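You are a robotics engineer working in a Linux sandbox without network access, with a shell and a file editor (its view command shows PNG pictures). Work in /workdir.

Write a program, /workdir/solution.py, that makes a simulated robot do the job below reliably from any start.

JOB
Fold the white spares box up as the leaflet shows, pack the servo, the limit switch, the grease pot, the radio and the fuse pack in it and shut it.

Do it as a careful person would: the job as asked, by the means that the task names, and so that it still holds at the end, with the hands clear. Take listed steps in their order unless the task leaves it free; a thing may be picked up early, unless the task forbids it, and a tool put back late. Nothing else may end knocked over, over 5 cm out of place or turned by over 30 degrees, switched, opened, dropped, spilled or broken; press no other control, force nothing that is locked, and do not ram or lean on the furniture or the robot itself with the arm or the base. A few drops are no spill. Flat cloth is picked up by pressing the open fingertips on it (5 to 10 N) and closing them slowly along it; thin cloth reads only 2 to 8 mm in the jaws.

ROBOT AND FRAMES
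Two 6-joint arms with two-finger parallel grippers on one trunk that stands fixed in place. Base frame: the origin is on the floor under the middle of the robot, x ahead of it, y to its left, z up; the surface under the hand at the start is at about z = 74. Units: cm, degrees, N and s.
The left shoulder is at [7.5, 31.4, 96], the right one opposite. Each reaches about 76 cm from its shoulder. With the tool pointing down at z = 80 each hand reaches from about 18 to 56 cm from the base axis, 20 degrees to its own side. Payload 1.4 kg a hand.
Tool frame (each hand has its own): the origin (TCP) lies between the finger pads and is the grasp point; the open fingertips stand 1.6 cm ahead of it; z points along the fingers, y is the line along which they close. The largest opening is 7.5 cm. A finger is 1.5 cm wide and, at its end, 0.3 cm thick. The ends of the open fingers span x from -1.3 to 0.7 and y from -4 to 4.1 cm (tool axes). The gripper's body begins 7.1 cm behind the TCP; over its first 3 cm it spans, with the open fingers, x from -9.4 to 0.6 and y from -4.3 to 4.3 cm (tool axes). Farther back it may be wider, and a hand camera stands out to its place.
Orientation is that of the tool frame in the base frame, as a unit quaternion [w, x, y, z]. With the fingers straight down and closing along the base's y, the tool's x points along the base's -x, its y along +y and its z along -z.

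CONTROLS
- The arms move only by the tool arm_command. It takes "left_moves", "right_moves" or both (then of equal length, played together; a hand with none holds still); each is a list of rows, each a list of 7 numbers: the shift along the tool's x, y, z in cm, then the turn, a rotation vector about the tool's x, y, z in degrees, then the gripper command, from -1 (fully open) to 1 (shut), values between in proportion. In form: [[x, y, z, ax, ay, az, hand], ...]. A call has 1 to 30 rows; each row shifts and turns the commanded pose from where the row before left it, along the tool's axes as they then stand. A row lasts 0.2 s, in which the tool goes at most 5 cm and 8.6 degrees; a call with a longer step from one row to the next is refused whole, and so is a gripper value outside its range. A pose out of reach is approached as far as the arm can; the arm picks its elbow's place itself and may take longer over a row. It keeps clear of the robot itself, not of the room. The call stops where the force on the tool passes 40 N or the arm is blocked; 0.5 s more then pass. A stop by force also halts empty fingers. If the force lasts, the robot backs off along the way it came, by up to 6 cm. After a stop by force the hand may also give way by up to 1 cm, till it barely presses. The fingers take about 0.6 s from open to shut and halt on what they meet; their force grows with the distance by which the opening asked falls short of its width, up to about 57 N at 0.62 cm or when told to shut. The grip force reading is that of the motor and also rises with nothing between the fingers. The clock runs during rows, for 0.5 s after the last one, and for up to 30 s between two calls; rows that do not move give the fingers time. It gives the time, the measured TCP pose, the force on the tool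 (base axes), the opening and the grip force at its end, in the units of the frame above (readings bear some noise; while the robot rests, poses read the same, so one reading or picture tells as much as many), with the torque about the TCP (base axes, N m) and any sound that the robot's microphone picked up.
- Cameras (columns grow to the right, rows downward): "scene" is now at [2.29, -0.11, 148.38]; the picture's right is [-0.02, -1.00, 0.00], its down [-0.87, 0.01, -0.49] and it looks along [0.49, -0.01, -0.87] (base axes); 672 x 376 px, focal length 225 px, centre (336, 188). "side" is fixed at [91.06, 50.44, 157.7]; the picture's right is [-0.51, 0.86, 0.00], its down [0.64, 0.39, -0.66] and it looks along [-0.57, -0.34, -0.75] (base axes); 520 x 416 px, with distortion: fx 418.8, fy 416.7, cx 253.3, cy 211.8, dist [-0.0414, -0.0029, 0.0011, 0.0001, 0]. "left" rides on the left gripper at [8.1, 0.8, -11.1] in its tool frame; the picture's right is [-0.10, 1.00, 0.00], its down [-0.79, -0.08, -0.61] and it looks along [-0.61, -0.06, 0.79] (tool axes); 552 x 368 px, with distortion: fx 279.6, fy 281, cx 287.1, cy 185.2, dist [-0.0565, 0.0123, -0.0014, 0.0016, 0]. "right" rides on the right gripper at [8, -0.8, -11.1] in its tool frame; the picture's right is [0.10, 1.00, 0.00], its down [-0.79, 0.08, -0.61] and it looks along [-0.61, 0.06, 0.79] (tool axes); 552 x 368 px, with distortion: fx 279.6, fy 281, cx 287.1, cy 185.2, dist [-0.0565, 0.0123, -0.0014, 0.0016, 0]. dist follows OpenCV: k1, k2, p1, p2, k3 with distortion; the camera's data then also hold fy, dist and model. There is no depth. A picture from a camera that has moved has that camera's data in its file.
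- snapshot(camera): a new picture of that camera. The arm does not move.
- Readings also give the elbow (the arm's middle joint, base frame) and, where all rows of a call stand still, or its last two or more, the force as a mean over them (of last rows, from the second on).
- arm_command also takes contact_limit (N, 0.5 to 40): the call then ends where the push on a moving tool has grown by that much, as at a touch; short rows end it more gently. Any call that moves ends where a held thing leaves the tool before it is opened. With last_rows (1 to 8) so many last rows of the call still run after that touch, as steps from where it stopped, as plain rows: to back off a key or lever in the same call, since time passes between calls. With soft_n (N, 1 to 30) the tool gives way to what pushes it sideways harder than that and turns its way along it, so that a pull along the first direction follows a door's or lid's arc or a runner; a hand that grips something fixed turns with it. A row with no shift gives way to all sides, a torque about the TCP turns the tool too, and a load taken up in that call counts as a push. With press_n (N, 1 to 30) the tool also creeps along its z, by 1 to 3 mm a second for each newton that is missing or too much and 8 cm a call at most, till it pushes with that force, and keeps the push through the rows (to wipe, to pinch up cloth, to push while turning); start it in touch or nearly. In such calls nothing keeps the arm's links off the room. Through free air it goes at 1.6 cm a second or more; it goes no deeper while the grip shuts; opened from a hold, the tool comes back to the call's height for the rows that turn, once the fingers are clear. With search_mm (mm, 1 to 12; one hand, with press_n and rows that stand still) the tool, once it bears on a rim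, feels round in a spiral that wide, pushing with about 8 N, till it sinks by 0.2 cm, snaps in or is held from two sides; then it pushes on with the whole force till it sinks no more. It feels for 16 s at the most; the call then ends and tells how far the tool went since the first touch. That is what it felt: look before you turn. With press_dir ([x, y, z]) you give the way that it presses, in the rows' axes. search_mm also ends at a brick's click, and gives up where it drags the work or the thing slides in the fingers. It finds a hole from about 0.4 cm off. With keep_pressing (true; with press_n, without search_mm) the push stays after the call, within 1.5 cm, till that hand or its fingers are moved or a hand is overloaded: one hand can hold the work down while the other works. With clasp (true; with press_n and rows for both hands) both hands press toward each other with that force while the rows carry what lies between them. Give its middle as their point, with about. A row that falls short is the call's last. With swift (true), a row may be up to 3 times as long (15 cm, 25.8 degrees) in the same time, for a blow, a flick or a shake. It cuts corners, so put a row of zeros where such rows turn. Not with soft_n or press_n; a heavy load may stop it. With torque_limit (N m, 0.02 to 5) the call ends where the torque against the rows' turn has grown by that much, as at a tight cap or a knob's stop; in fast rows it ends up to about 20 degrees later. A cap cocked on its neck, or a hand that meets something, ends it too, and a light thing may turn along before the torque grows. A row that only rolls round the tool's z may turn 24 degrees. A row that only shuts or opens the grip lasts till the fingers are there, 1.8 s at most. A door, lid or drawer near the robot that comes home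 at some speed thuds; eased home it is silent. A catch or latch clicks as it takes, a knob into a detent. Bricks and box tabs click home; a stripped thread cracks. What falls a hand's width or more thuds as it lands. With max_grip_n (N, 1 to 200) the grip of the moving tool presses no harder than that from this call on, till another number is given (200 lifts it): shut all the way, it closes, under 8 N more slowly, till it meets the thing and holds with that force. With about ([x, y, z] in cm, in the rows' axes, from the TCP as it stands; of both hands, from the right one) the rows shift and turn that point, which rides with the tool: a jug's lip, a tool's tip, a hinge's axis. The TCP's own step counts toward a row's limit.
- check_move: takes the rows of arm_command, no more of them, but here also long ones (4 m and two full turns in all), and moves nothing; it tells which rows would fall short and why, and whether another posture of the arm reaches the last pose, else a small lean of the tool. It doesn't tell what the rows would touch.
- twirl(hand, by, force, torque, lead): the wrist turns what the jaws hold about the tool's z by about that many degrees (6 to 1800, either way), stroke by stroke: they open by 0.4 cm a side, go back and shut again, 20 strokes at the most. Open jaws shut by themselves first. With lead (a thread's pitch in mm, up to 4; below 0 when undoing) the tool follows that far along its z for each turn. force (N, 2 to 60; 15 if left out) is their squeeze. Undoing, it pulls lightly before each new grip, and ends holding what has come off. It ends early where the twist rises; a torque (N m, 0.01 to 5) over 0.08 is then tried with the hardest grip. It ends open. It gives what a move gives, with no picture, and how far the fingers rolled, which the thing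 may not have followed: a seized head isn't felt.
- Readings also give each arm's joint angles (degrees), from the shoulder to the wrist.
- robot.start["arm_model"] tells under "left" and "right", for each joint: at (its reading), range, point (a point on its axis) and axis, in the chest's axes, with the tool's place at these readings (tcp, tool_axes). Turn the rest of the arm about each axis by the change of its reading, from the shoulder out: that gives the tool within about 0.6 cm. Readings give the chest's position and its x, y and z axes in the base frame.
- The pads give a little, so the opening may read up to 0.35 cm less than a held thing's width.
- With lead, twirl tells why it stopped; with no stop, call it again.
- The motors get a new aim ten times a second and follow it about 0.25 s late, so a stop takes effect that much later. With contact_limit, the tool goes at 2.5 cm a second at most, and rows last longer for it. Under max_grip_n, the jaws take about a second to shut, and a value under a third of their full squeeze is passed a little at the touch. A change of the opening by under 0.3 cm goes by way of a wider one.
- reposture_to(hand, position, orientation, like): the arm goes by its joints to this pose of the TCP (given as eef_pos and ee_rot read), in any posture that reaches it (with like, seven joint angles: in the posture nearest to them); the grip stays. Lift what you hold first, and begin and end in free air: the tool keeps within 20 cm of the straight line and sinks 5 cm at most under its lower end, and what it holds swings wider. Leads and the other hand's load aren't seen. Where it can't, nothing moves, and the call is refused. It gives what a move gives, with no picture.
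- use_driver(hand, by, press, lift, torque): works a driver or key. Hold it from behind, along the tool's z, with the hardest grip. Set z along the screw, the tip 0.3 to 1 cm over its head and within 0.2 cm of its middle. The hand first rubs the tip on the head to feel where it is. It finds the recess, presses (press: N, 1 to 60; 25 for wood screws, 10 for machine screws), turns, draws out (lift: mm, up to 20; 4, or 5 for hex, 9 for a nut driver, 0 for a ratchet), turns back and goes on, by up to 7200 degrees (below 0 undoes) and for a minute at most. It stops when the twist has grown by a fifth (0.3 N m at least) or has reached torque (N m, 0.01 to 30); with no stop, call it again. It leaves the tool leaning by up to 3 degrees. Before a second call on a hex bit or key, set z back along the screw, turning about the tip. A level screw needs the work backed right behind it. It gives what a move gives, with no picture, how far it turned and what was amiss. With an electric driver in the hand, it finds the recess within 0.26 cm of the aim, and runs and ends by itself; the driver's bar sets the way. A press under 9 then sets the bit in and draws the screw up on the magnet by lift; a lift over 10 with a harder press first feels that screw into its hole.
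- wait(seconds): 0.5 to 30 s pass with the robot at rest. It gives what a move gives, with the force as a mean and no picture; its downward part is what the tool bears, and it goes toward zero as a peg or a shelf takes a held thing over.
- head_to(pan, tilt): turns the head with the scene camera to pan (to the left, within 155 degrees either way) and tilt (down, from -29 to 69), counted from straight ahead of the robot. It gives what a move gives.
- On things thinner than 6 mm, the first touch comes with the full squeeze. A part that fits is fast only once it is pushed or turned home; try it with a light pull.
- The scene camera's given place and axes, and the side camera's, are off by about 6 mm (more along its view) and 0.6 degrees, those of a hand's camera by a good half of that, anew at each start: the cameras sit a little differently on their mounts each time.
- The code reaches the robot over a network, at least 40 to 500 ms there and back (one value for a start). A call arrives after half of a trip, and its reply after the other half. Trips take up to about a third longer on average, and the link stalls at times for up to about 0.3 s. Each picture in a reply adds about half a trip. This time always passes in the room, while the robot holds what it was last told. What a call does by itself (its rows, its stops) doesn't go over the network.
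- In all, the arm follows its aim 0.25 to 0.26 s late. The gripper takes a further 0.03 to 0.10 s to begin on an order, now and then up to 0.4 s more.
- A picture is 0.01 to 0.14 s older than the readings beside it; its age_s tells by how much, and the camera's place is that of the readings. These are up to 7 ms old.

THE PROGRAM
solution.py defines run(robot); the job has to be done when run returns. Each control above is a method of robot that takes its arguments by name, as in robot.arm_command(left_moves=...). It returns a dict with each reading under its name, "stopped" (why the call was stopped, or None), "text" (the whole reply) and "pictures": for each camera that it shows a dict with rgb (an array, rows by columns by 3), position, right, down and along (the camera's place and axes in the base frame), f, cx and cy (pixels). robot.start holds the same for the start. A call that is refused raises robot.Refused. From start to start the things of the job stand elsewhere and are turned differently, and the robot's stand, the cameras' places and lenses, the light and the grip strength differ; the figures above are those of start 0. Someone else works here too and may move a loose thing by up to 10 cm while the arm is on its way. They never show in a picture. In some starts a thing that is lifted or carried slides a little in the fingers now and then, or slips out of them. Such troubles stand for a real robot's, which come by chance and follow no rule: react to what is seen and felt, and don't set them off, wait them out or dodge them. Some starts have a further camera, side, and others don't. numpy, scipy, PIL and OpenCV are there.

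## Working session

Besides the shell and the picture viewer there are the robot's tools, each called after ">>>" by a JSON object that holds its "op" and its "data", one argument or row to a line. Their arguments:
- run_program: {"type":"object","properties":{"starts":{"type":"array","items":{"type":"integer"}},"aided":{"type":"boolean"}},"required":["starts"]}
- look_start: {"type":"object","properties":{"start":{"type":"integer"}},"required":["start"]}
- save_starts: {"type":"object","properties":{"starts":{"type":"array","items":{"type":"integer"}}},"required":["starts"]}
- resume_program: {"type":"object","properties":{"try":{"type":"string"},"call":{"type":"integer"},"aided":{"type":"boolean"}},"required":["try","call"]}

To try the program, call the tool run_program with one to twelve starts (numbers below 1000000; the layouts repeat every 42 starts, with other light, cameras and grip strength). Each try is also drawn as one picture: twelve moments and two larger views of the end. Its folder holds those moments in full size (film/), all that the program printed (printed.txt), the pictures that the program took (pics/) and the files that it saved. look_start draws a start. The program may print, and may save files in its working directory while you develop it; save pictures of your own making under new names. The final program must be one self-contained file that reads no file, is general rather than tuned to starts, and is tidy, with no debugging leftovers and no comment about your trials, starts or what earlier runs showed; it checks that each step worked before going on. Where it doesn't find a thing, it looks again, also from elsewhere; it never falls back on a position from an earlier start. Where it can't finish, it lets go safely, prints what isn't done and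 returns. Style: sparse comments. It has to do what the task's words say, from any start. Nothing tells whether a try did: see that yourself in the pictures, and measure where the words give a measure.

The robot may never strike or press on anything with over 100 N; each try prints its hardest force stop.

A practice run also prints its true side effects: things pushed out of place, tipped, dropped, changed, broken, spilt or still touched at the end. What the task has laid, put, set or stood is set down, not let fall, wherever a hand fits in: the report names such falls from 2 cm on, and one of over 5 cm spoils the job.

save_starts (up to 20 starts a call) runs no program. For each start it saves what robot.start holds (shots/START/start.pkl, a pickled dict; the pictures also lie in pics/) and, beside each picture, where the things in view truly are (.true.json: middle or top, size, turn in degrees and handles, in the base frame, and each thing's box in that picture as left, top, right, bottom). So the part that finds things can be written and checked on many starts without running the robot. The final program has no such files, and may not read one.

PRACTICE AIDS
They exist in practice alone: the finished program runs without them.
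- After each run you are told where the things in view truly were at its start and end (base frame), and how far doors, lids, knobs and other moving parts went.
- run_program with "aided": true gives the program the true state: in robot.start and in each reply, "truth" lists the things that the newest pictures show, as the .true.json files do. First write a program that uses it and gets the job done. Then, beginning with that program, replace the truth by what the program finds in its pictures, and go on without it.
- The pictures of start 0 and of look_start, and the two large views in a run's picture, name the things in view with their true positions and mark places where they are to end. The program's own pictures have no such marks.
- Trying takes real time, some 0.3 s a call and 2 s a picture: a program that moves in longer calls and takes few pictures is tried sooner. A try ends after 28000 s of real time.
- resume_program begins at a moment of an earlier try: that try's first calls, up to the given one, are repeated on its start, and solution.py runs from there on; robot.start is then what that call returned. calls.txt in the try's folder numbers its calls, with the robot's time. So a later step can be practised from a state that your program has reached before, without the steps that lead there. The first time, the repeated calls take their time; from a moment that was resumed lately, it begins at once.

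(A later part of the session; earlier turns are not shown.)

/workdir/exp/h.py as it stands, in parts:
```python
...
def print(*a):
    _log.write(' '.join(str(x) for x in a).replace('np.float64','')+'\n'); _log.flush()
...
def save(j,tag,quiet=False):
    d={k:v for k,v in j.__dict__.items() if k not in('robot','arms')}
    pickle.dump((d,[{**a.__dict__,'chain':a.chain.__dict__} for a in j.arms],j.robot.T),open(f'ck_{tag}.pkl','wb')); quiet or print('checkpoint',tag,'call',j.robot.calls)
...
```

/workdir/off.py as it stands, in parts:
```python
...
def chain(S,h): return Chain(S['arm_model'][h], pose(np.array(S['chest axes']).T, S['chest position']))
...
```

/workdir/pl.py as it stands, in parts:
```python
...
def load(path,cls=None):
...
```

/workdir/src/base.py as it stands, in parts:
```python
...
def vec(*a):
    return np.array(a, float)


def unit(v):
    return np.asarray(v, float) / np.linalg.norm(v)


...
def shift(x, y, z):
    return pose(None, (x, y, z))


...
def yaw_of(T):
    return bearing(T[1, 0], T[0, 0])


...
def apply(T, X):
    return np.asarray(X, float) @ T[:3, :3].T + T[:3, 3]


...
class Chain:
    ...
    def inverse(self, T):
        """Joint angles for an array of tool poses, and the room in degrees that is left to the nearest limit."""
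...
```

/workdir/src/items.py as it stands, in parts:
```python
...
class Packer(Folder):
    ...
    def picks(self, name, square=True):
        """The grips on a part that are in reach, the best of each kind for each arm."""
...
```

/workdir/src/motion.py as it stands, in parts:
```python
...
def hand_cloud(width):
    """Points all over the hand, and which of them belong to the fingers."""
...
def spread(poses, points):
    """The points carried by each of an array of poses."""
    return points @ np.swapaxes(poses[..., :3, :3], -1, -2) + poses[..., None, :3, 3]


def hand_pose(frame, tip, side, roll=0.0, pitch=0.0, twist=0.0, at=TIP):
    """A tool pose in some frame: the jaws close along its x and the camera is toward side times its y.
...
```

View /workdir/v/a.png

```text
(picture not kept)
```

```bash
cd /workdir && cat src/parts.py src/plan.py; cat pl.py
```

```text
POT = 'grease pot'
PARTS = {  # the body's length, width and height; its label; its length and width with all that sticks out
    'servo': ((4.0, 3.6, 2.0), (3.3, 2.1), (5.4, 4.6)),
    'limit switch': ((4.2, 2.6, 1.8), (3.0, 1.4), (4.2, 4.4)),
    POT: ((4.2, 4.2, 2.4), (2.8, 1.9), (4.2, 4.2)),
    'radio': ((4.8, 3.4, 2.0), (3.5, 2.2), (8.4, 3.4)),
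    'fuse pack': ((5.4, 3.6, 2.2), (3.6, 2.3), (5.4, 3.6))}


def outline(name):
    """Points round a part, in its own frame."""
    turns = np.arange(0, 360, 7.5)
    P = np.c_[cos(turns), sin(turns), 0 * turns]
    return (P if name == POT else P / np.abs(P).max(1)[:, None]) * (*PARTS[name][2], 0) / 2


def gap_to(parts, P):
    """How far each set of points stays from the parts that lie at these poses."""
    gap = np.full(P.shape[:-2], 9.0)
    for name, T in parts.items():
        Q = np.abs(apply(inv(T), P))
        across = np.hypot(Q[..., 0], Q[..., 1]) - 2.1 if name == POT else (Q[..., :2] - vec(*PARTS[name][2]) / 2).max(-1)
        gap = np.minimum(gap, np.maximum(across, Q[..., 2] - PARTS[name][0][2]).min(-1))
    return gap


def ramp(x, zero, one):
    return np.clip((x - zero) / (one - zero), 0, 1).astype(np.float32)


def table_colour(picture):
    rgb = picture.rgb[::4, ::4].reshape(-1, 3) + 8.0
    green = np.log(rgb[:, 1] ** 2 / rgb[:, 0] / rgb[:, 2])
    usable = (rgb[:, 1] > 80) & (green < 0.55)
    return np.median(rgb[usable & (green >= np.percentile(green[usable], 95) - 0.07)], axis=0)


def evidence(name, image, table, step):
    """For each point of an image, how much it has of the part's colour, of a label's white and of the table."""
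    tone = np.log((image + 8) / table).astype(np.float32)
    n = int(1 / step)
    around = ndimage.percentile_filter(tone.max(-1)[::n, ::n], 60, size=11).clip(-0.6, 0.1)
    tone -= cv2.resize(around, image.shape[1::-1])[..., None]
    red, blue, level = tone[..., 0] - tone[..., 1], tone[..., 2] - tone[..., 1], tone.max(-1)
    colour = {'radio': ramp(blue, 0.25, 0.5) * ramp(red, 0.35, 0.2),
              'fuse pack': ramp(blue, -0.1, -0.45) * ramp(red, -0.05, 0.08) * ramp(red, 0.7, 0.5),
              'servo': ramp(level, -0.05, -0.5) * ramp(np.hypot(red - 0.1, blue - 0.15), 0.4, 0.25),
              'limit switch': ramp(red, 0.2, 0.5) * ramp(blue, -0.4, -0.2),
              POT: ramp(red, -0.03, -0.3) * ramp(blue, 0.25, 0.1)}[name]
    white = ramp(tone.min(-1), -0.25, 0.1) * ramp(np.hypot(red - 0.1, blue - 0.1), 0.45, 0.25)
    if name == 'servo':
        white *= np.maximum(ramp(red, 0.01, 0.05) * ramp(red + blue, 0.05, 0.12), ramp(image.max(-1), 225, 245) * ramp(level, 0.05, 0.2))
    return colour, white, ramp(np.hypot(red, blue), 0.15, 0.09) * ramp(level, -0.55, -0.35)


def part_zones(name, yaw, step):
    """Weights for the means over a part's label, the rim of its top, a band round it and the ground farther off."""
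    (length, width, _), label, _ = PARTS[name]
    x, y = np.mgrid[-int(5.5 / step):int(5.5 / step) + 1, -int(5.5 / step):int(5.5 / step) + 1] * step
    u, v = np.abs(x * cos(yaw) + y * sin(yaw)), np.abs(y * cos(yaw) - x * sin(yaw))
    off_label = np.maximum(u - label[0] / 2, v - label[1] / 2)
    off_body = np.hypot(u, v) - length / 2 if length == width else np.maximum(u - length / 2, v - width / 2)
    on_label, on_body = ramp(off_label, step / 2, -step / 2), ramp(off_body, step / 2, -step / 2)
    zones = on_label, on_body - on_label, ramp(off_body, 1, 0.8) - on_body, ramp(off_body, 1.6, 1.8) * ramp(off_body, 3, 2.8)
    return [zone / zone.sum() for zone in zones]


def sight_part(picture, name, around, reach, step, apart_from=()):
    """How much the likeliest thing within reach of a point looks like the part, and its pose."""
    xs, ys = (c + np.arange(-reach - 4, reach + 4, step) for c in around[:2])
    image, seen = picture.from_above(xs, ys, around[2] + PARTS[name][0][2])
    colour, white, ground = (e * seen for e in evidence(name, image, table_colour(picture), step))
    allowed = np.hypot(xs[:, None] - around[0], ys - around[1]) < reach
    for x, y in apart_from:
        allowed &= np.hypot(xs[:, None] - x, ys - y) > 4
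    if reach > 20:
        allowed = allowed * ramp(cv2.filter2D(ground, -1, part_zones(name, 0, step)[3]), 0, 0.5)
    found = []
    for yaw in np.arange(0, 180, 50 * step if reach > 20 else 4):
        label, rim, band, _ = part_zones(name, yaw, step)
        own, pale = cv2.filter2D(colour, -1, rim - (label + band) / 2), cv2.filter2D(white, -1, label - rim)
        merit = allowed * (own + np.minimum(pale, own) - (0.13 + 2 * np.maximum(0.25 - pale, 0)) * (name == 'servo'))
        i, j = np.unravel_index(merit.argmax(), merit.shape)
        found.append((float(merit[i, j]), xs[i], ys[j], yaw))
    merit, x, y, yaw = max(found)
    return merit, planar(x, y, yaw, around[2])


BENT = 33  # an arm whose elbow is straighter than this presses and holds its height poorly


class Way:
    """One way to do a step: the hand's key poses in the box frame, what it costs and how it is carried out."""

    def __init__(self, cost, poses, width, touches=(), bears=None, **details):
        self.cost, self.poses, self.width, self.touches, self.bears = cost, np.array(poses), width, touches, bears
        self.arm = self.only = None
        self.fixed, self.margin, self.bend = slice(None), 0.7, BENT
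        self.__dict__.update(details)

    def clearance(self, angles):
        """How near the hand comes to the table and to the panels that it isn't meant to touch."""
        cloud, finger = hand_cloud(self.width)
        P = spread(self.poses[self.fixed], cloud)
        least = P[:, ~finger, 2].min()
        for name, T, hull in zip(NAMES, panel_poses(angles), HULLS):
            if T[2, 2] < 0.995 or apply(T, vec(*hull[0], 0))[2] > 1:
                Q = apply(inv(T), P[:, ~finger] if name in self.touches else P)
                out = np.maximum(np.r_[hull.min(0), 0] - Q, Q - np.r_[hull.max(0), CARD])
                least = min(least, np.linalg.norm(np.maximum(out, 0), axis=-1).min())
        return least

    def clear(self, angles):
        return self.clearance(angles) > self.margin


def swept(start, goal, rim):
    """The points of the card's rim all along a slide."""
    step = np.r_[(goal - start)[:2, 3], wrap(yaw_of(goal) - yaw_of(start))]
    return spread(np.array([planar(*(np.r_[start[:2, 3], yaw_of(start)] + s * step), TABLE) for s in np.arange(1, 9) / 8]), rim)


def standing_walls(angles):
    return [name for name in ('side+', 'side-') if angles[name] > 50]


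class Planner(Bench):
    """Chooses among the ways to do a step, and shifts the box where none is in reach."""

    def __init__(self, robot):
        super().__init__(robot)
        self.loose = {}
        self.bounds = None
        self.inset = 6.5  # how far the middle of the floor stays from the table's edge

    def claim_space(self):
        """The box may be moved within the span of the blank and the parts, but no farther from the robot."""
        P = apply(self.B, footprint({}))
        ys = np.r_[P[:, 1], [T[1, 3] for T in self.loose.values()]]
        self.bounds = (vec(15, ys.min() - 1), vec(P[:, 0].max() + 1.5, ys.max() + 1))

    def part_gap(self, P, but=()):
        return gap_to({name: T for name, T in self.loose.items() if name not in but}, P)

    def costs(self, ways, boxes, margin):
        """The cost of each way with each arm at each pose of the box; infinite where it can't be done."""
        table = np.full((len(boxes), len(ways), 2), np.inf)
        for j, way in enumerate(ways):
            poses = boxes[:, None] @ way.poses
            fine = self.part_gap(spread(poses, hand_points(way.width)), way.touches).min(1) > 0.6
            if way.bears is not None:
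                fine &= spread(boxes, way.bears[None])[:, 0, 0] > self.edge + margin / 2
            for k, arm in enumerate(self.arms):
                if way.only in (None, arm):
                    room = arm.room(poses, way.width, way.bend).min(1)
                    table[:, j, k] = np.where(fine & (room > margin), way.cost + 0.3 * np.maximum(12 - room, 0), np.inf)
        return table

    def places(self):
        """Poses to which the box can be slid, nearest first, with the cost of going there."""
        turns = np.arange(-60, 61, 6) if standing_walls(self.angles) else [0]
        steps = np.array(list(itertools.product(np.arange(-14, 9, 2), np.arange(-21, 22, 3), turns)))
        cost = np.linalg.norm(steps * vec(1, 0.8, 0.35), axis=1)
        x, y, yaw = self.B[0, 3], self.B[1, 3], yaw_of(self.B)
        rim = footprint(self.angles)
        start = self.part_gap(apply(self.B, rim))
        for i in np.argsort(cost)[1:]:
            goal = planar(*(vec(x, y, yaw) + steps[i]), TABLE)
            P = apply(goal, rim)[:, :2]
            supported = goal[0, 3] > self.edge + self.inset and P[:, 0].mean() > self.edge + 4.5
            if supported and (P > self.bounds[0]).all() and (P < self.bounds[1]).all():
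                overhang = max(0, self.edge + 10 - goal[0, 3])
                yield goal, cost[i] + overhang + 8 * max(0, min(start, 1) - self.part_gap(swept(self.B, goal, rim)).min())

    def better_place(self, steps):
        """The cost of sliding the box to where all these steps can be done, and that pose; None if there is none."""
        best, least = None, np.inf
        places = self.places()
        while True:
            batch = list(itertools.islice(places, 60))
            if not batch or min(cost for _, cost in batch) > least:
                return least, best
            boxes = np.array([B for B, _ in batch])
            total = sum(self.costs(ways, boxes, 6).min((1, 2)) for ways in steps) + [cost for _, cost in batch]
            if total.min() < least:
                best, least = boxes[total.argmin()], total.min()

    def best(self, ways):
        """The best of the ways with the box where it is, or None."""
        table = self.costs(ways, self.B[None], 3)[0]
        if not np.isfinite(table).any():
            return None
        j, k = np.unravel_index(table.argmin(), table.shape)
        ways[j].arm = self.arms[k]
        return ways[j]

    def easiest(self, options):
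        """The key of those steps that are in reach, or else of those for which the box has to move least."""
        options = {key: [[w for w in step if w.clear(self.angles)] for step in steps] for key, steps in options.items()}
        ready = [key for key, steps in options.items() if all(map(self.best, steps))]
        return ready[0] if ready else min(options, key=lambda key: self.better_place(options[key])[0] if all(options[key]) else np.inf)

    def choose(self, *steps, later=()):
        """The best way for each step. If the box has to move for them, it is put where the later steps can be done too."""
        steps, later = ([[w for w in step if w.clear(self.angles)] for step in s] for s in (steps, later))
        later = [step for step in later if step]
        for _ in range(8 if all(steps) else 0):
            best = [self.best(ways) for ways in steps]
            if all(best) and self.B[0, 3] > self.edge + self.inset - 1.5:
                return best if len(best) > 1 else best[0]
            goals = (self.better_place(steps + later[:n])[1] for n in range(len(later), -1, -1))
            goal = next((B for B in goals if B is not None), None)
            if goal is not None:
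                self.slide_box(goal)
            elif self.inset > 4:
                self.inset = 4
            elif any(way.bend for way in itertools.chain(*steps)):
                for way in itertools.chain(*steps):
                    way.bend = 0
            else:
                break
        raise Trouble('no way was found to reach the box')
import sys,os
os.chdir('/tmp')
for f in 'base model track scene motion calib bench parts plan folds items lid job'.split():
    if os.path.exists(f'/workdir/src/{f}.py'): exec(compile(open(f'/workdir/src/{f}.py').read(),f,'exec'))
import pickle,time
np.set_printoptions(precision=2, suppress=True, linewidth=200)
def load(path,cls=None):
    cls=cls or Folder
    d,arms,T=pickle.load(open('/workdir/'+path,'rb')); j=cls.__new__(cls); j.__dict__.update(d); j.arms=[]
    for a in arms: x=Arm.__new__(Arm); x.load=np.zeros(2); x.unsure=True; x.missed=[]; x.__dict__.update(a); x.chain=Chain.__new__(Chain); x.chain.__dict__.update(a['chain']); j.arms.append(x)
    j.T=T
    def slide(goal): print('slide',j.B[:2,3],yaw_of(j.B),'->',goal[:2,3],yaw_of(goal)); j.B=goal
    j.slide_box=slide
    return j
```

```bash
cd /workdir && ls runs/080_start93 | grep ck_ | sort -t_ -k2 -n | tr '\n' ' '; echo; grep -n -i "switch\|NOTE\|DONE\|STOP" runs/080_start93/log.txt | cut -c1-220 | tail -30; ls runs/082_start9; cat runs/082_start9/log.txt | cut -c1-260 | tail; ls runs | grep -E "start(9|51|93|135)$"
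```

```text
ck_45.pkl ck_61.pkl ck_77.pkl ck_97.pkl ck_113.pkl ck_131.pkl ck_149.pkl ck_167.pkl ck_191.pkl ck_209.pkl ck_230.pkl ck_248.pkl ck_260.pkl ck_278.pkl ck_297.pkl ck_318.pkl ck_342.pkl ck_356.pkl ck_390.pkl ck_432.pkl ck_447.pkl ck_465.pkl ck_483.pkl ck_499.pkl ck_513.pkl ck_527.pkl ck_546.pkl ck_565.pkl ck_586.pkl ck_602.pkl ck_619.pkl ck_637.pkl ck_655.pkl ck_675.pkl ck_695.pkl ck_708.pkl ck_731.pkl ck_748.pkl ck_764.pkl ck_781.pkl ck_791.pkl ck_801.pkl ck_815.pkl 
1:==== DONE 1 find the blank and the parts 45 00:16 cpu 11
3:edge 32.0 {'servo': (array([ 40.87, -18.57]), 'true [40.9, -19.5, 75.0] yaw'), 'limit switch': (array([ 73.87, -14.37]), 'true [74.2, -16.5, 74.9] yaw'), 'grease pot': (array([ 51.97, -17.37]), 'true [52.0, -18.9, 75.2
20:==== DONE 2 fold up the side walls 191 00:22 cpu 18
31:==== DONE 3 fold in the ears 278 00:27 cpu 31
35:   !! 312 stopped in row 3 (right hand): the held thing left the tool; the commanded pose is now the measured one []
44:   !! 423 stopped in row 5 (right hand): the held thing left the tool; the commanded pose is now the measured one []
49:==== DONE 4 fold up the front wall and tuck it in 447 00:35 cpu 42
57:   !! 509 stopped in row 5 (left hand): the force on the tool passed its limit at 40 N (the readings are from after the  []
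89:==== DONE 5 fold up the wings and the flap 781 00:47 cpu 65
95:NOTE unblock
98:NOTE unblock
99:STOP the limit switch is out of reach
calls.txt
film
film.png
log.txt
look_060.pkl
pics
printed.txt
solution.py
trace.txt
regained {'servo': array([ 41.25, -18.83]), 'limit switch': array([ 73.95, -14.33]), 'grease pot': array([ 52.05, -17.63]), 'radio': array([39.45, 50.17]), 'fuse pack': array([50.55, 49.57])}
0  servo 1.04/0 limit 1.04/0 greas 1.32/0 radio 1.09/0 fuse  1.24/0
1  servo 0.79/1 limit 0.73/0 greas 0.28/3 radio 0.00/94 fuse  0.06/63
2  servo 0.37/47 limit 0.86/0 greas 0.01/61 radio 0.99/0 fuse  0.00/49
3  servo 0.34/64 limit 0.69/1 greas 0.98/1 radio 1.27/0 fuse  1.47/0
4  servo 1.06/0 limit 0.82/1 greas 0.58/0 radio 0.00/95 fuse  0.08/76
5  servo 0.42/57 limit 0.03/32 greas 1.26/0 radio 0.00/119 fuse  0.04/71
6  servo 0.68/0 limit 1.03/0 greas 1.50/0 radio 0.00/85 fuse  0.07/75
7  servo 0.30/62 limit 0.00/68 greas 0.00/71 radio 1.39/1 fuse  1.48/0
8  servo 0.01/30 limit 0.70/1 greas 0.04/14 radio 0.00/95 fuse  0.08/77
076_start9
077_start9
080_start93
082_start9
```

```bash
cd /workdir && ls shots | tr '\n' ' '; python3 - <<'E'
import json,glob,os
import numpy as np
rows=[]
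for d in sorted(glob.glob('shots/*'),key=lambda s:int(os.path.basename(s))):
    f=glob.glob(d+'/**/*scene*.true.json',recursive=True)
    if not f: continue
    T=json.load(open(f[0]))
    T=T if isinstance(T,list) else T.get('things',T)
    for t in T:
        if t['name'] in ('servo','limit switch','grease pot','radio','fuse pack'):
            c=t['centre']; r=min(np.hypot(c[0]-7.5,c[1]-s*31.4) for s in (1,-1))
            rows.append((round(r,1),os.path.basename(d),t['name'],c,t['yaw']))
rows.sort(reverse=True)
for r in rows[:16]: print(r)
E
```

```text
0 1 10 11 12 13 14 15 16 17 18 19 2 20 21 22 23 24 25 26 27 28 29 3 30 31 32 33 34 35 36 37 38 39 4 40 41 5 6 7 8 9 (np.float64(68.3), '9', 'limit switch', [74.2, -16.5, 74.9], -107.0)
(np.float64(67.6), '39', 'grease pot', [73.3, -16.0, 75.2], 152.0)
(np.float64(66.9), '11', 'servo', [71.1, -10.7, 75.0], -27.0)
(np.float64(65.3), '6', 'radio', [72.8, 30.9, 75.0], 52.0)
(np.float64(65.2), '34', 'servo', [72.7, -32.9, 75.0], 20.0)
(np.float64(63.7), '31', 'limit switch', [68.6, -13.4, 74.9], -123.0)
(np.float64(62.3), '27', 'limit switch', [68.5, -18.6, 74.9], -12.0)
(np.float64(62.0), '33', 'fuse pack', [68.7, 41.5, 75.1], -70.0)
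(np.float64(62.0), '11', 'grease pot', [68.4, -19.6, 75.2], -144.0)
(np.float64(61.2), '23', 'servo', [67.3, -18.6, 75.0], 46.0)
(np.float64(60.5), '4', 'fuse pack', [66.1, 46.6, 75.1], -115.0)
(np.float64(60.1), '35', 'fuse pack', [64.0, 52.0, 75.1], -67.0)
(np.float64(59.5), '41', 'servo', [62.3, -8.1, 75.0], -85.0)
(np.float64(58.0), '40', 'servo', [63.8, -17.4, 75.0], 58.0)
(np.float64(57.9), '33', 'grease pot', [63.9, -18.4, 75.2], -21.0)
(np.float64(57.5), '3', 'limit switch', [65.0, -33.3, 74.9], 40.0)
```

```bash
cd /workdir && cat > /tmp/rk.py <<'E'
exec(open('/workdir/pl.py').read())
j=load('runs/080_start93/ck_815.pkl',Job)
print({n:(P[:2,3],yaw_of(P)) for n,P in j.loose.items()})
arm=j.arms[1]; print(arm.chain.lo,arm.chain.hi,arm.offsets)
name='limit switch'; P0=j.loose[name]
for p in j.picks(name,False): print('pick',p.arm.hand,p.kind,round(p.cost,1),apply(p.grip,vec(0.1,0,1.6)))
out=unit(np.r_[P0[:2,3]-arm.chain.points[0,:2],0])
combos=list(itertools.product(range(0,360,15),(-56,-50,-40,-25,0,25,40,50,56),(-30,-15,0,15,30,40,50)))
G=np.array([hand_pose(np.eye(4),(0,0,1.8),1,r,p,t) for t,r,p in combos])
cloud,finger=hand_cloud(0.0)
low=spread(G,cloud)[:,~finger,2].min(1); lowf=spread(G,cloud)[:,finger,2].min(1)
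ok=(low>1.0)&(lowf>1.2)
for d in (-2,0,1,2,3,4,5,6,7):
    T=shift(*(P0[:3,3]+d*out))@G
    room=arm.room(T,0.0,0); room=np.where(ok,room,-9)
    i=np.argsort(-room)[:4]
    q=arm.chain.inverse(T[i])[0]
    print(d,[(combos[k],round(float(room[k]),1),round(float(low[k]),1)) for k in i], q[0]-arm.offsets)
E
python3 /tmp/rk.py; sed -n 1,200p src/base.py | grep -n "class Chain" -A70
```

```text
{'limit switch': (array([ 73.87, -14.37]), np.float64(75.0)), 'grease pot': (array([ 51.97, -17.37]), np.float64(14.999999999999998)), 'radio': (array([39.37, 50.43]), np.float64(105.00000000000001)), 'fuse pack': (array([50.47, 49.83]), np.float64(29.999999999999996))}
[-148.  -88.    2.  -88.    2. -118.] [173. 118. 175.  88. 178. 118.] [ 2.41  0.12  0.17 -2.1   1.1  -0.31]
pick right (50, False) 11.6 [-0.23  0.87  1.45]
pick right (50, np.True_) 17.9 [-0.64  0.64  1.45]
-2 [((30, 56, 30), 35.4, 1.6), ((180, -56, 30), 34.7, 1.6), ((165, -56, 30), 34.4, 1.6), ((45, 50, 40), 33.4, 1.3)] [ 11.1   67.4   76.92 -22.27 104.9   80.8 ]
0 [((30, 56, 30), 25.5, 1.6), ((180, -56, 30), 24.8, 1.6), ((165, -56, 30), 24.6, 1.6), ((15, 56, 15), 23.6, 2.1)] [ 11.08  71.37  67.97 -17.3  104.89  80.79]
1 [((30, 56, 30), 20.6, 1.6), ((180, -56, 30), 19.9, 1.6), ((165, -56, 30), 19.6, 1.6), ((0, 56, 0), 19.0, 2.3)] [ 11.07  73.65  62.94 -14.55 104.88  80.78]
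2 [((30, 56, 30), 15.6, 1.6), ((180, -56, 30), 14.9, 1.6), ((165, -56, 30), 14.7, 1.6), ((210, -56, 0), 14.1, 2.3)] [ 11.06  76.2   57.38 -11.53 104.87  80.78]
3 [((30, 56, 30), 10.6, 1.6), ((180, -56, 30), 10.0, 1.6), ((165, -56, 30), 9.7, 1.6), ((210, -56, 0), 9.1, 2.3)] [ 11.05  79.13  51.03  -8.12 104.86  80.77]
4 [((30, 56, 30), 5.7, 1.6), ((180, -56, 30), 5.0, 1.6), ((165, -56, 30), 4.8, 1.6), ((210, -56, 0), 4.2, 2.3)] [ 11.04  82.69  43.42  -4.07 104.86  80.77]
5 [((30, 56, 30), 0.7, 1.6), ((180, -56, 30), 0.0, 1.6), ((165, -56, 30), -0.2, 1.6), ((210, -56, 0), -0.8, 2.3)] [ 11.03  87.58  33.11   1.35 104.85  80.77]
6 [((30, 56, 30), -4.2, 1.6), ((180, -56, 30), -4.9, 1.6), ((165, -56, 30), -5.1, 1.6), ((210, -56, 0), -5.8, 2.3)] [ 11.02  96.98  13.59  11.47 104.84  80.76]
7 [((75, 56, -15), -9.0, 0.8), ((75, 56, 50), -9.0, -0.5), ((285, -40, 50), -9.0, -0.1), ((285, -25, 50), -9.0, 0.4)] [-1.16 92.57 13.59 78.22 31.64  7.14]
99:class Chain:
100-    """The kinematics of an arm: an upright joint, three parallel ones and a two-joint wrist."""
101-
102-    def __init__(self, model, chest):
103-        self.used = [i for i, a in enumerate(model['axis']) if np.linalg.norm(a) > 0.5]
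104-        self.at = np.array(model['at'], float)[self.used]
105-        self.lo, self.hi = np.array(model['range'], float)[self.used].T
106-        self.points = apply(chest, np.array(model['point'])[self.used])
107-        self.axes = np.array([chest[:3, :3] @ unit(model['axis'][i]) for i in self.used])
108-        self.tool = chest @ pose(Rotation.from_matrix(np.array(model['tool_axes']).T).as_matrix(), model['tcp'])
109-        normal, bend, roll = self.axes[[1, 4, 5]]
110-        self.square = self.at.copy()
111-        self.square[4] += wrap(bearing(-normal @ roll, normal @ np.cross(bend, roll)), 180)
112-        T, points, axes = self.frames(self.square)
113-        wrist = points[5] + axes[5] * ((points[4] - points[5]) @ axes[5])
114-        self.wrist = apply(inv(T), wrist)
115-        self.heading = bearing(-axes[1][0], axes[1][1])
116-        back = rot((0, 0, -self.heading))
117-        self.plane = [complex(*(back @ (p - points[0]))[[0, 2]]) for p in (*points[1:4], wrist)]
118-        self.straight = self.square[2] - np.angle((self.plane[1] - self.plane[0]) / (self.plane[2] - self.plane[1]), deg=True)
119-        self.basis = Rotation.from_matrix(back @ np.array([axes[1], axes[4], np.cross(axes[1], axes[4])]).T).as_matrix()
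120-        self.roll_sign = np.sign(axes[5] @ np.cross(axes[1], axes[4]))
121-        self.rest = (back @ T[:3, :3]).T @ self.basis
122-
123-    def frames(self, q):
124-        T, points, axes = np.eye(4), [], []
125-        for p, a, d in zip(self.points, self.axes, q - self.at):
126-            points.append(apply(T, p))
127-            axes.append(T[:3, :3] @ a)
128-            T = T @ turn_about(p, a * d)
129-        return T @ self.tool, np.array(points), np.array(axes)
130-
131-    def forward(self, q):
132-        return self.frames(q)[0]
133-
134-    def inverse(self, T):
135-        """Joint angles for an array of tool poses, and the room in degrees that is left to the nearest limit."""
136-        R = T[..., :3, :3]
137-        W = T[..., :3, 3] + R @ self.wrist - self.points[0]
138-        heading = bearing(W[..., 1], W[..., 0])
139-        c, s = cos(heading)[..., None], sin(heading)[..., None]
140-        M = np.stack([c * R[..., 0, :] + s * R[..., 1, :], c * R[..., 1, :] - s * R[..., 0, :], R[..., 2, :]], -2)
141-        M = self.basis.T @ M @ self.rest
142-        pitch = bearing(-M[..., 1, 2], M[..., 2, 2])
143-        bend = np.degrees(np.arcsin(np.clip(M[..., 0, 2], -1, 1)))
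144-        roll = bearing(-M[..., 0, 1], M[..., 0, 0]) * self.roll_sign
145-        shoulder, elbow, hand, wrist = self.plane
146-        span = np.hypot(W[..., 0], W[..., 1]) + 1j * W[..., 2] - shoulder
147-        span = span - (wrist - hand) * np.exp(-1j * np.radians(pitch))
148-        a, b, d = abs(elbow - shoulder), abs(hand - elbow), np.abs(span)
149-        upper = np.angle(span) + np.arccos(np.clip((a * a + d * d - b * b) / (2 * a * d), -1, 1))
150-        lower = np.angle(span - a * np.exp(1j * upper))
151-        first = wrap(np.degrees(np.angle(elbow - shoulder) - upper))
152-        second = wrap(np.degrees(np.angle(hand - elbow) - lower))
153-        turn = wrap(heading - self.heading) * np.sign(self.axes[0][2])
154-        q = wrap(self.square + np.stack([turn, first, second - first, pitch - second, bend, roll], -1))
155-        return q, np.minimum(np.minimum(q - self.lo, self.hi - q).min(-1), 5 * (a + b - 0.6 - d))
156-
157-
158-class Picture:
159-    def __init__(self, data):
160-        self.rgb = np.asarray(data['rgb'])
161-        self.K = np.array([[data['f'], 0, data['cx']], [0, data.get('fy', data['f']), data['cy']], [0, 0, 1.0]])
162-        self.dist = np.array(data.get('dist', np.zeros(5)), float)
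163-        R = Rotation.from_matrix(np.array([data['right'], data['down'], data['along']]).T).as_matrix()
164-        self.given = pose(R, data['position'])
165-        self.T = self.given
166-        self.balls = []
167-
168-    def pixels(self, C):
169-        """The pixels of points in the camera's frame."""
```

```bash
cd /workdir && python3 - <<'E'
import json,glob,os
for s in (9,39,11,6,34,31,27,33):
    f=glob.glob(f'shots/{s}/**/*scene*.true.json',recursive=True)
    T=json.load(open(f[0])); T=T if isinstance(T,list) else T.get('things',T)
    print(s,[(t['name'][:12],t.get('centre'),t.get('size'),t.get('yaw')) for t in T if 'leaf' in t['name'] or t['name']=='white spares box' or 'instr' in t['name'] or 'card' in t['name']])
print([t['name'] for t in T])
from PIL import Image
W=Image.new('RGB',(1344,376*3))
for i,s in enumerate((9,39,11,6,34,31)):
    W.paste(Image.open(glob.glob(f'shots/{s}/**/*scene.png',recursive=True)[0]),(672*(i%2),376*(i//2)))
W.save('v/a.png')
E
```

```text
9 [('white spares', [49.1, 7.4, 74.1], [17.3, 18.3, 0.3], 33.0)]
39 [('white spares', [45.5, 4.5, 74.1], [17.3, 18.3, 0.3], -20.0)]
11 [('white spares', [50.7, 5.8, 74.1], [17.3, 18.3, 0.3], 16.0)]
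6 [('white spares', [48.0, -5.0, 74.1], [17.3, 18.3, 0.3], 1.0)]
34 [('white spares', [49.1, -8.2, 74.1], [17.3, 18.3, 0.3], 11.0)]
31 [('white spares', [46.7, 15.4, 74.1], [17.3, 18.3, 0.3], 36.0)]
27 [('white spares', [46.0, 4.6, 74.1], [17.3, 18.3, 0.3], -11.0)]
33 [('white spares', [50.3, 18.9, 74.1], [17.3, 18.3, 0.3], -179.0)]
['white spares box', 'servo', 'white spares box inside', 'limit switch', 'grease pot', 'radio', 'fuse pack', 'battery cell', 'white spares box right side', 'battery cell', 'line sensor', 'white spares box right front ear', 'gear motor', 'parts board', 'white spares box right back ear', 'white spares box front wall']
```

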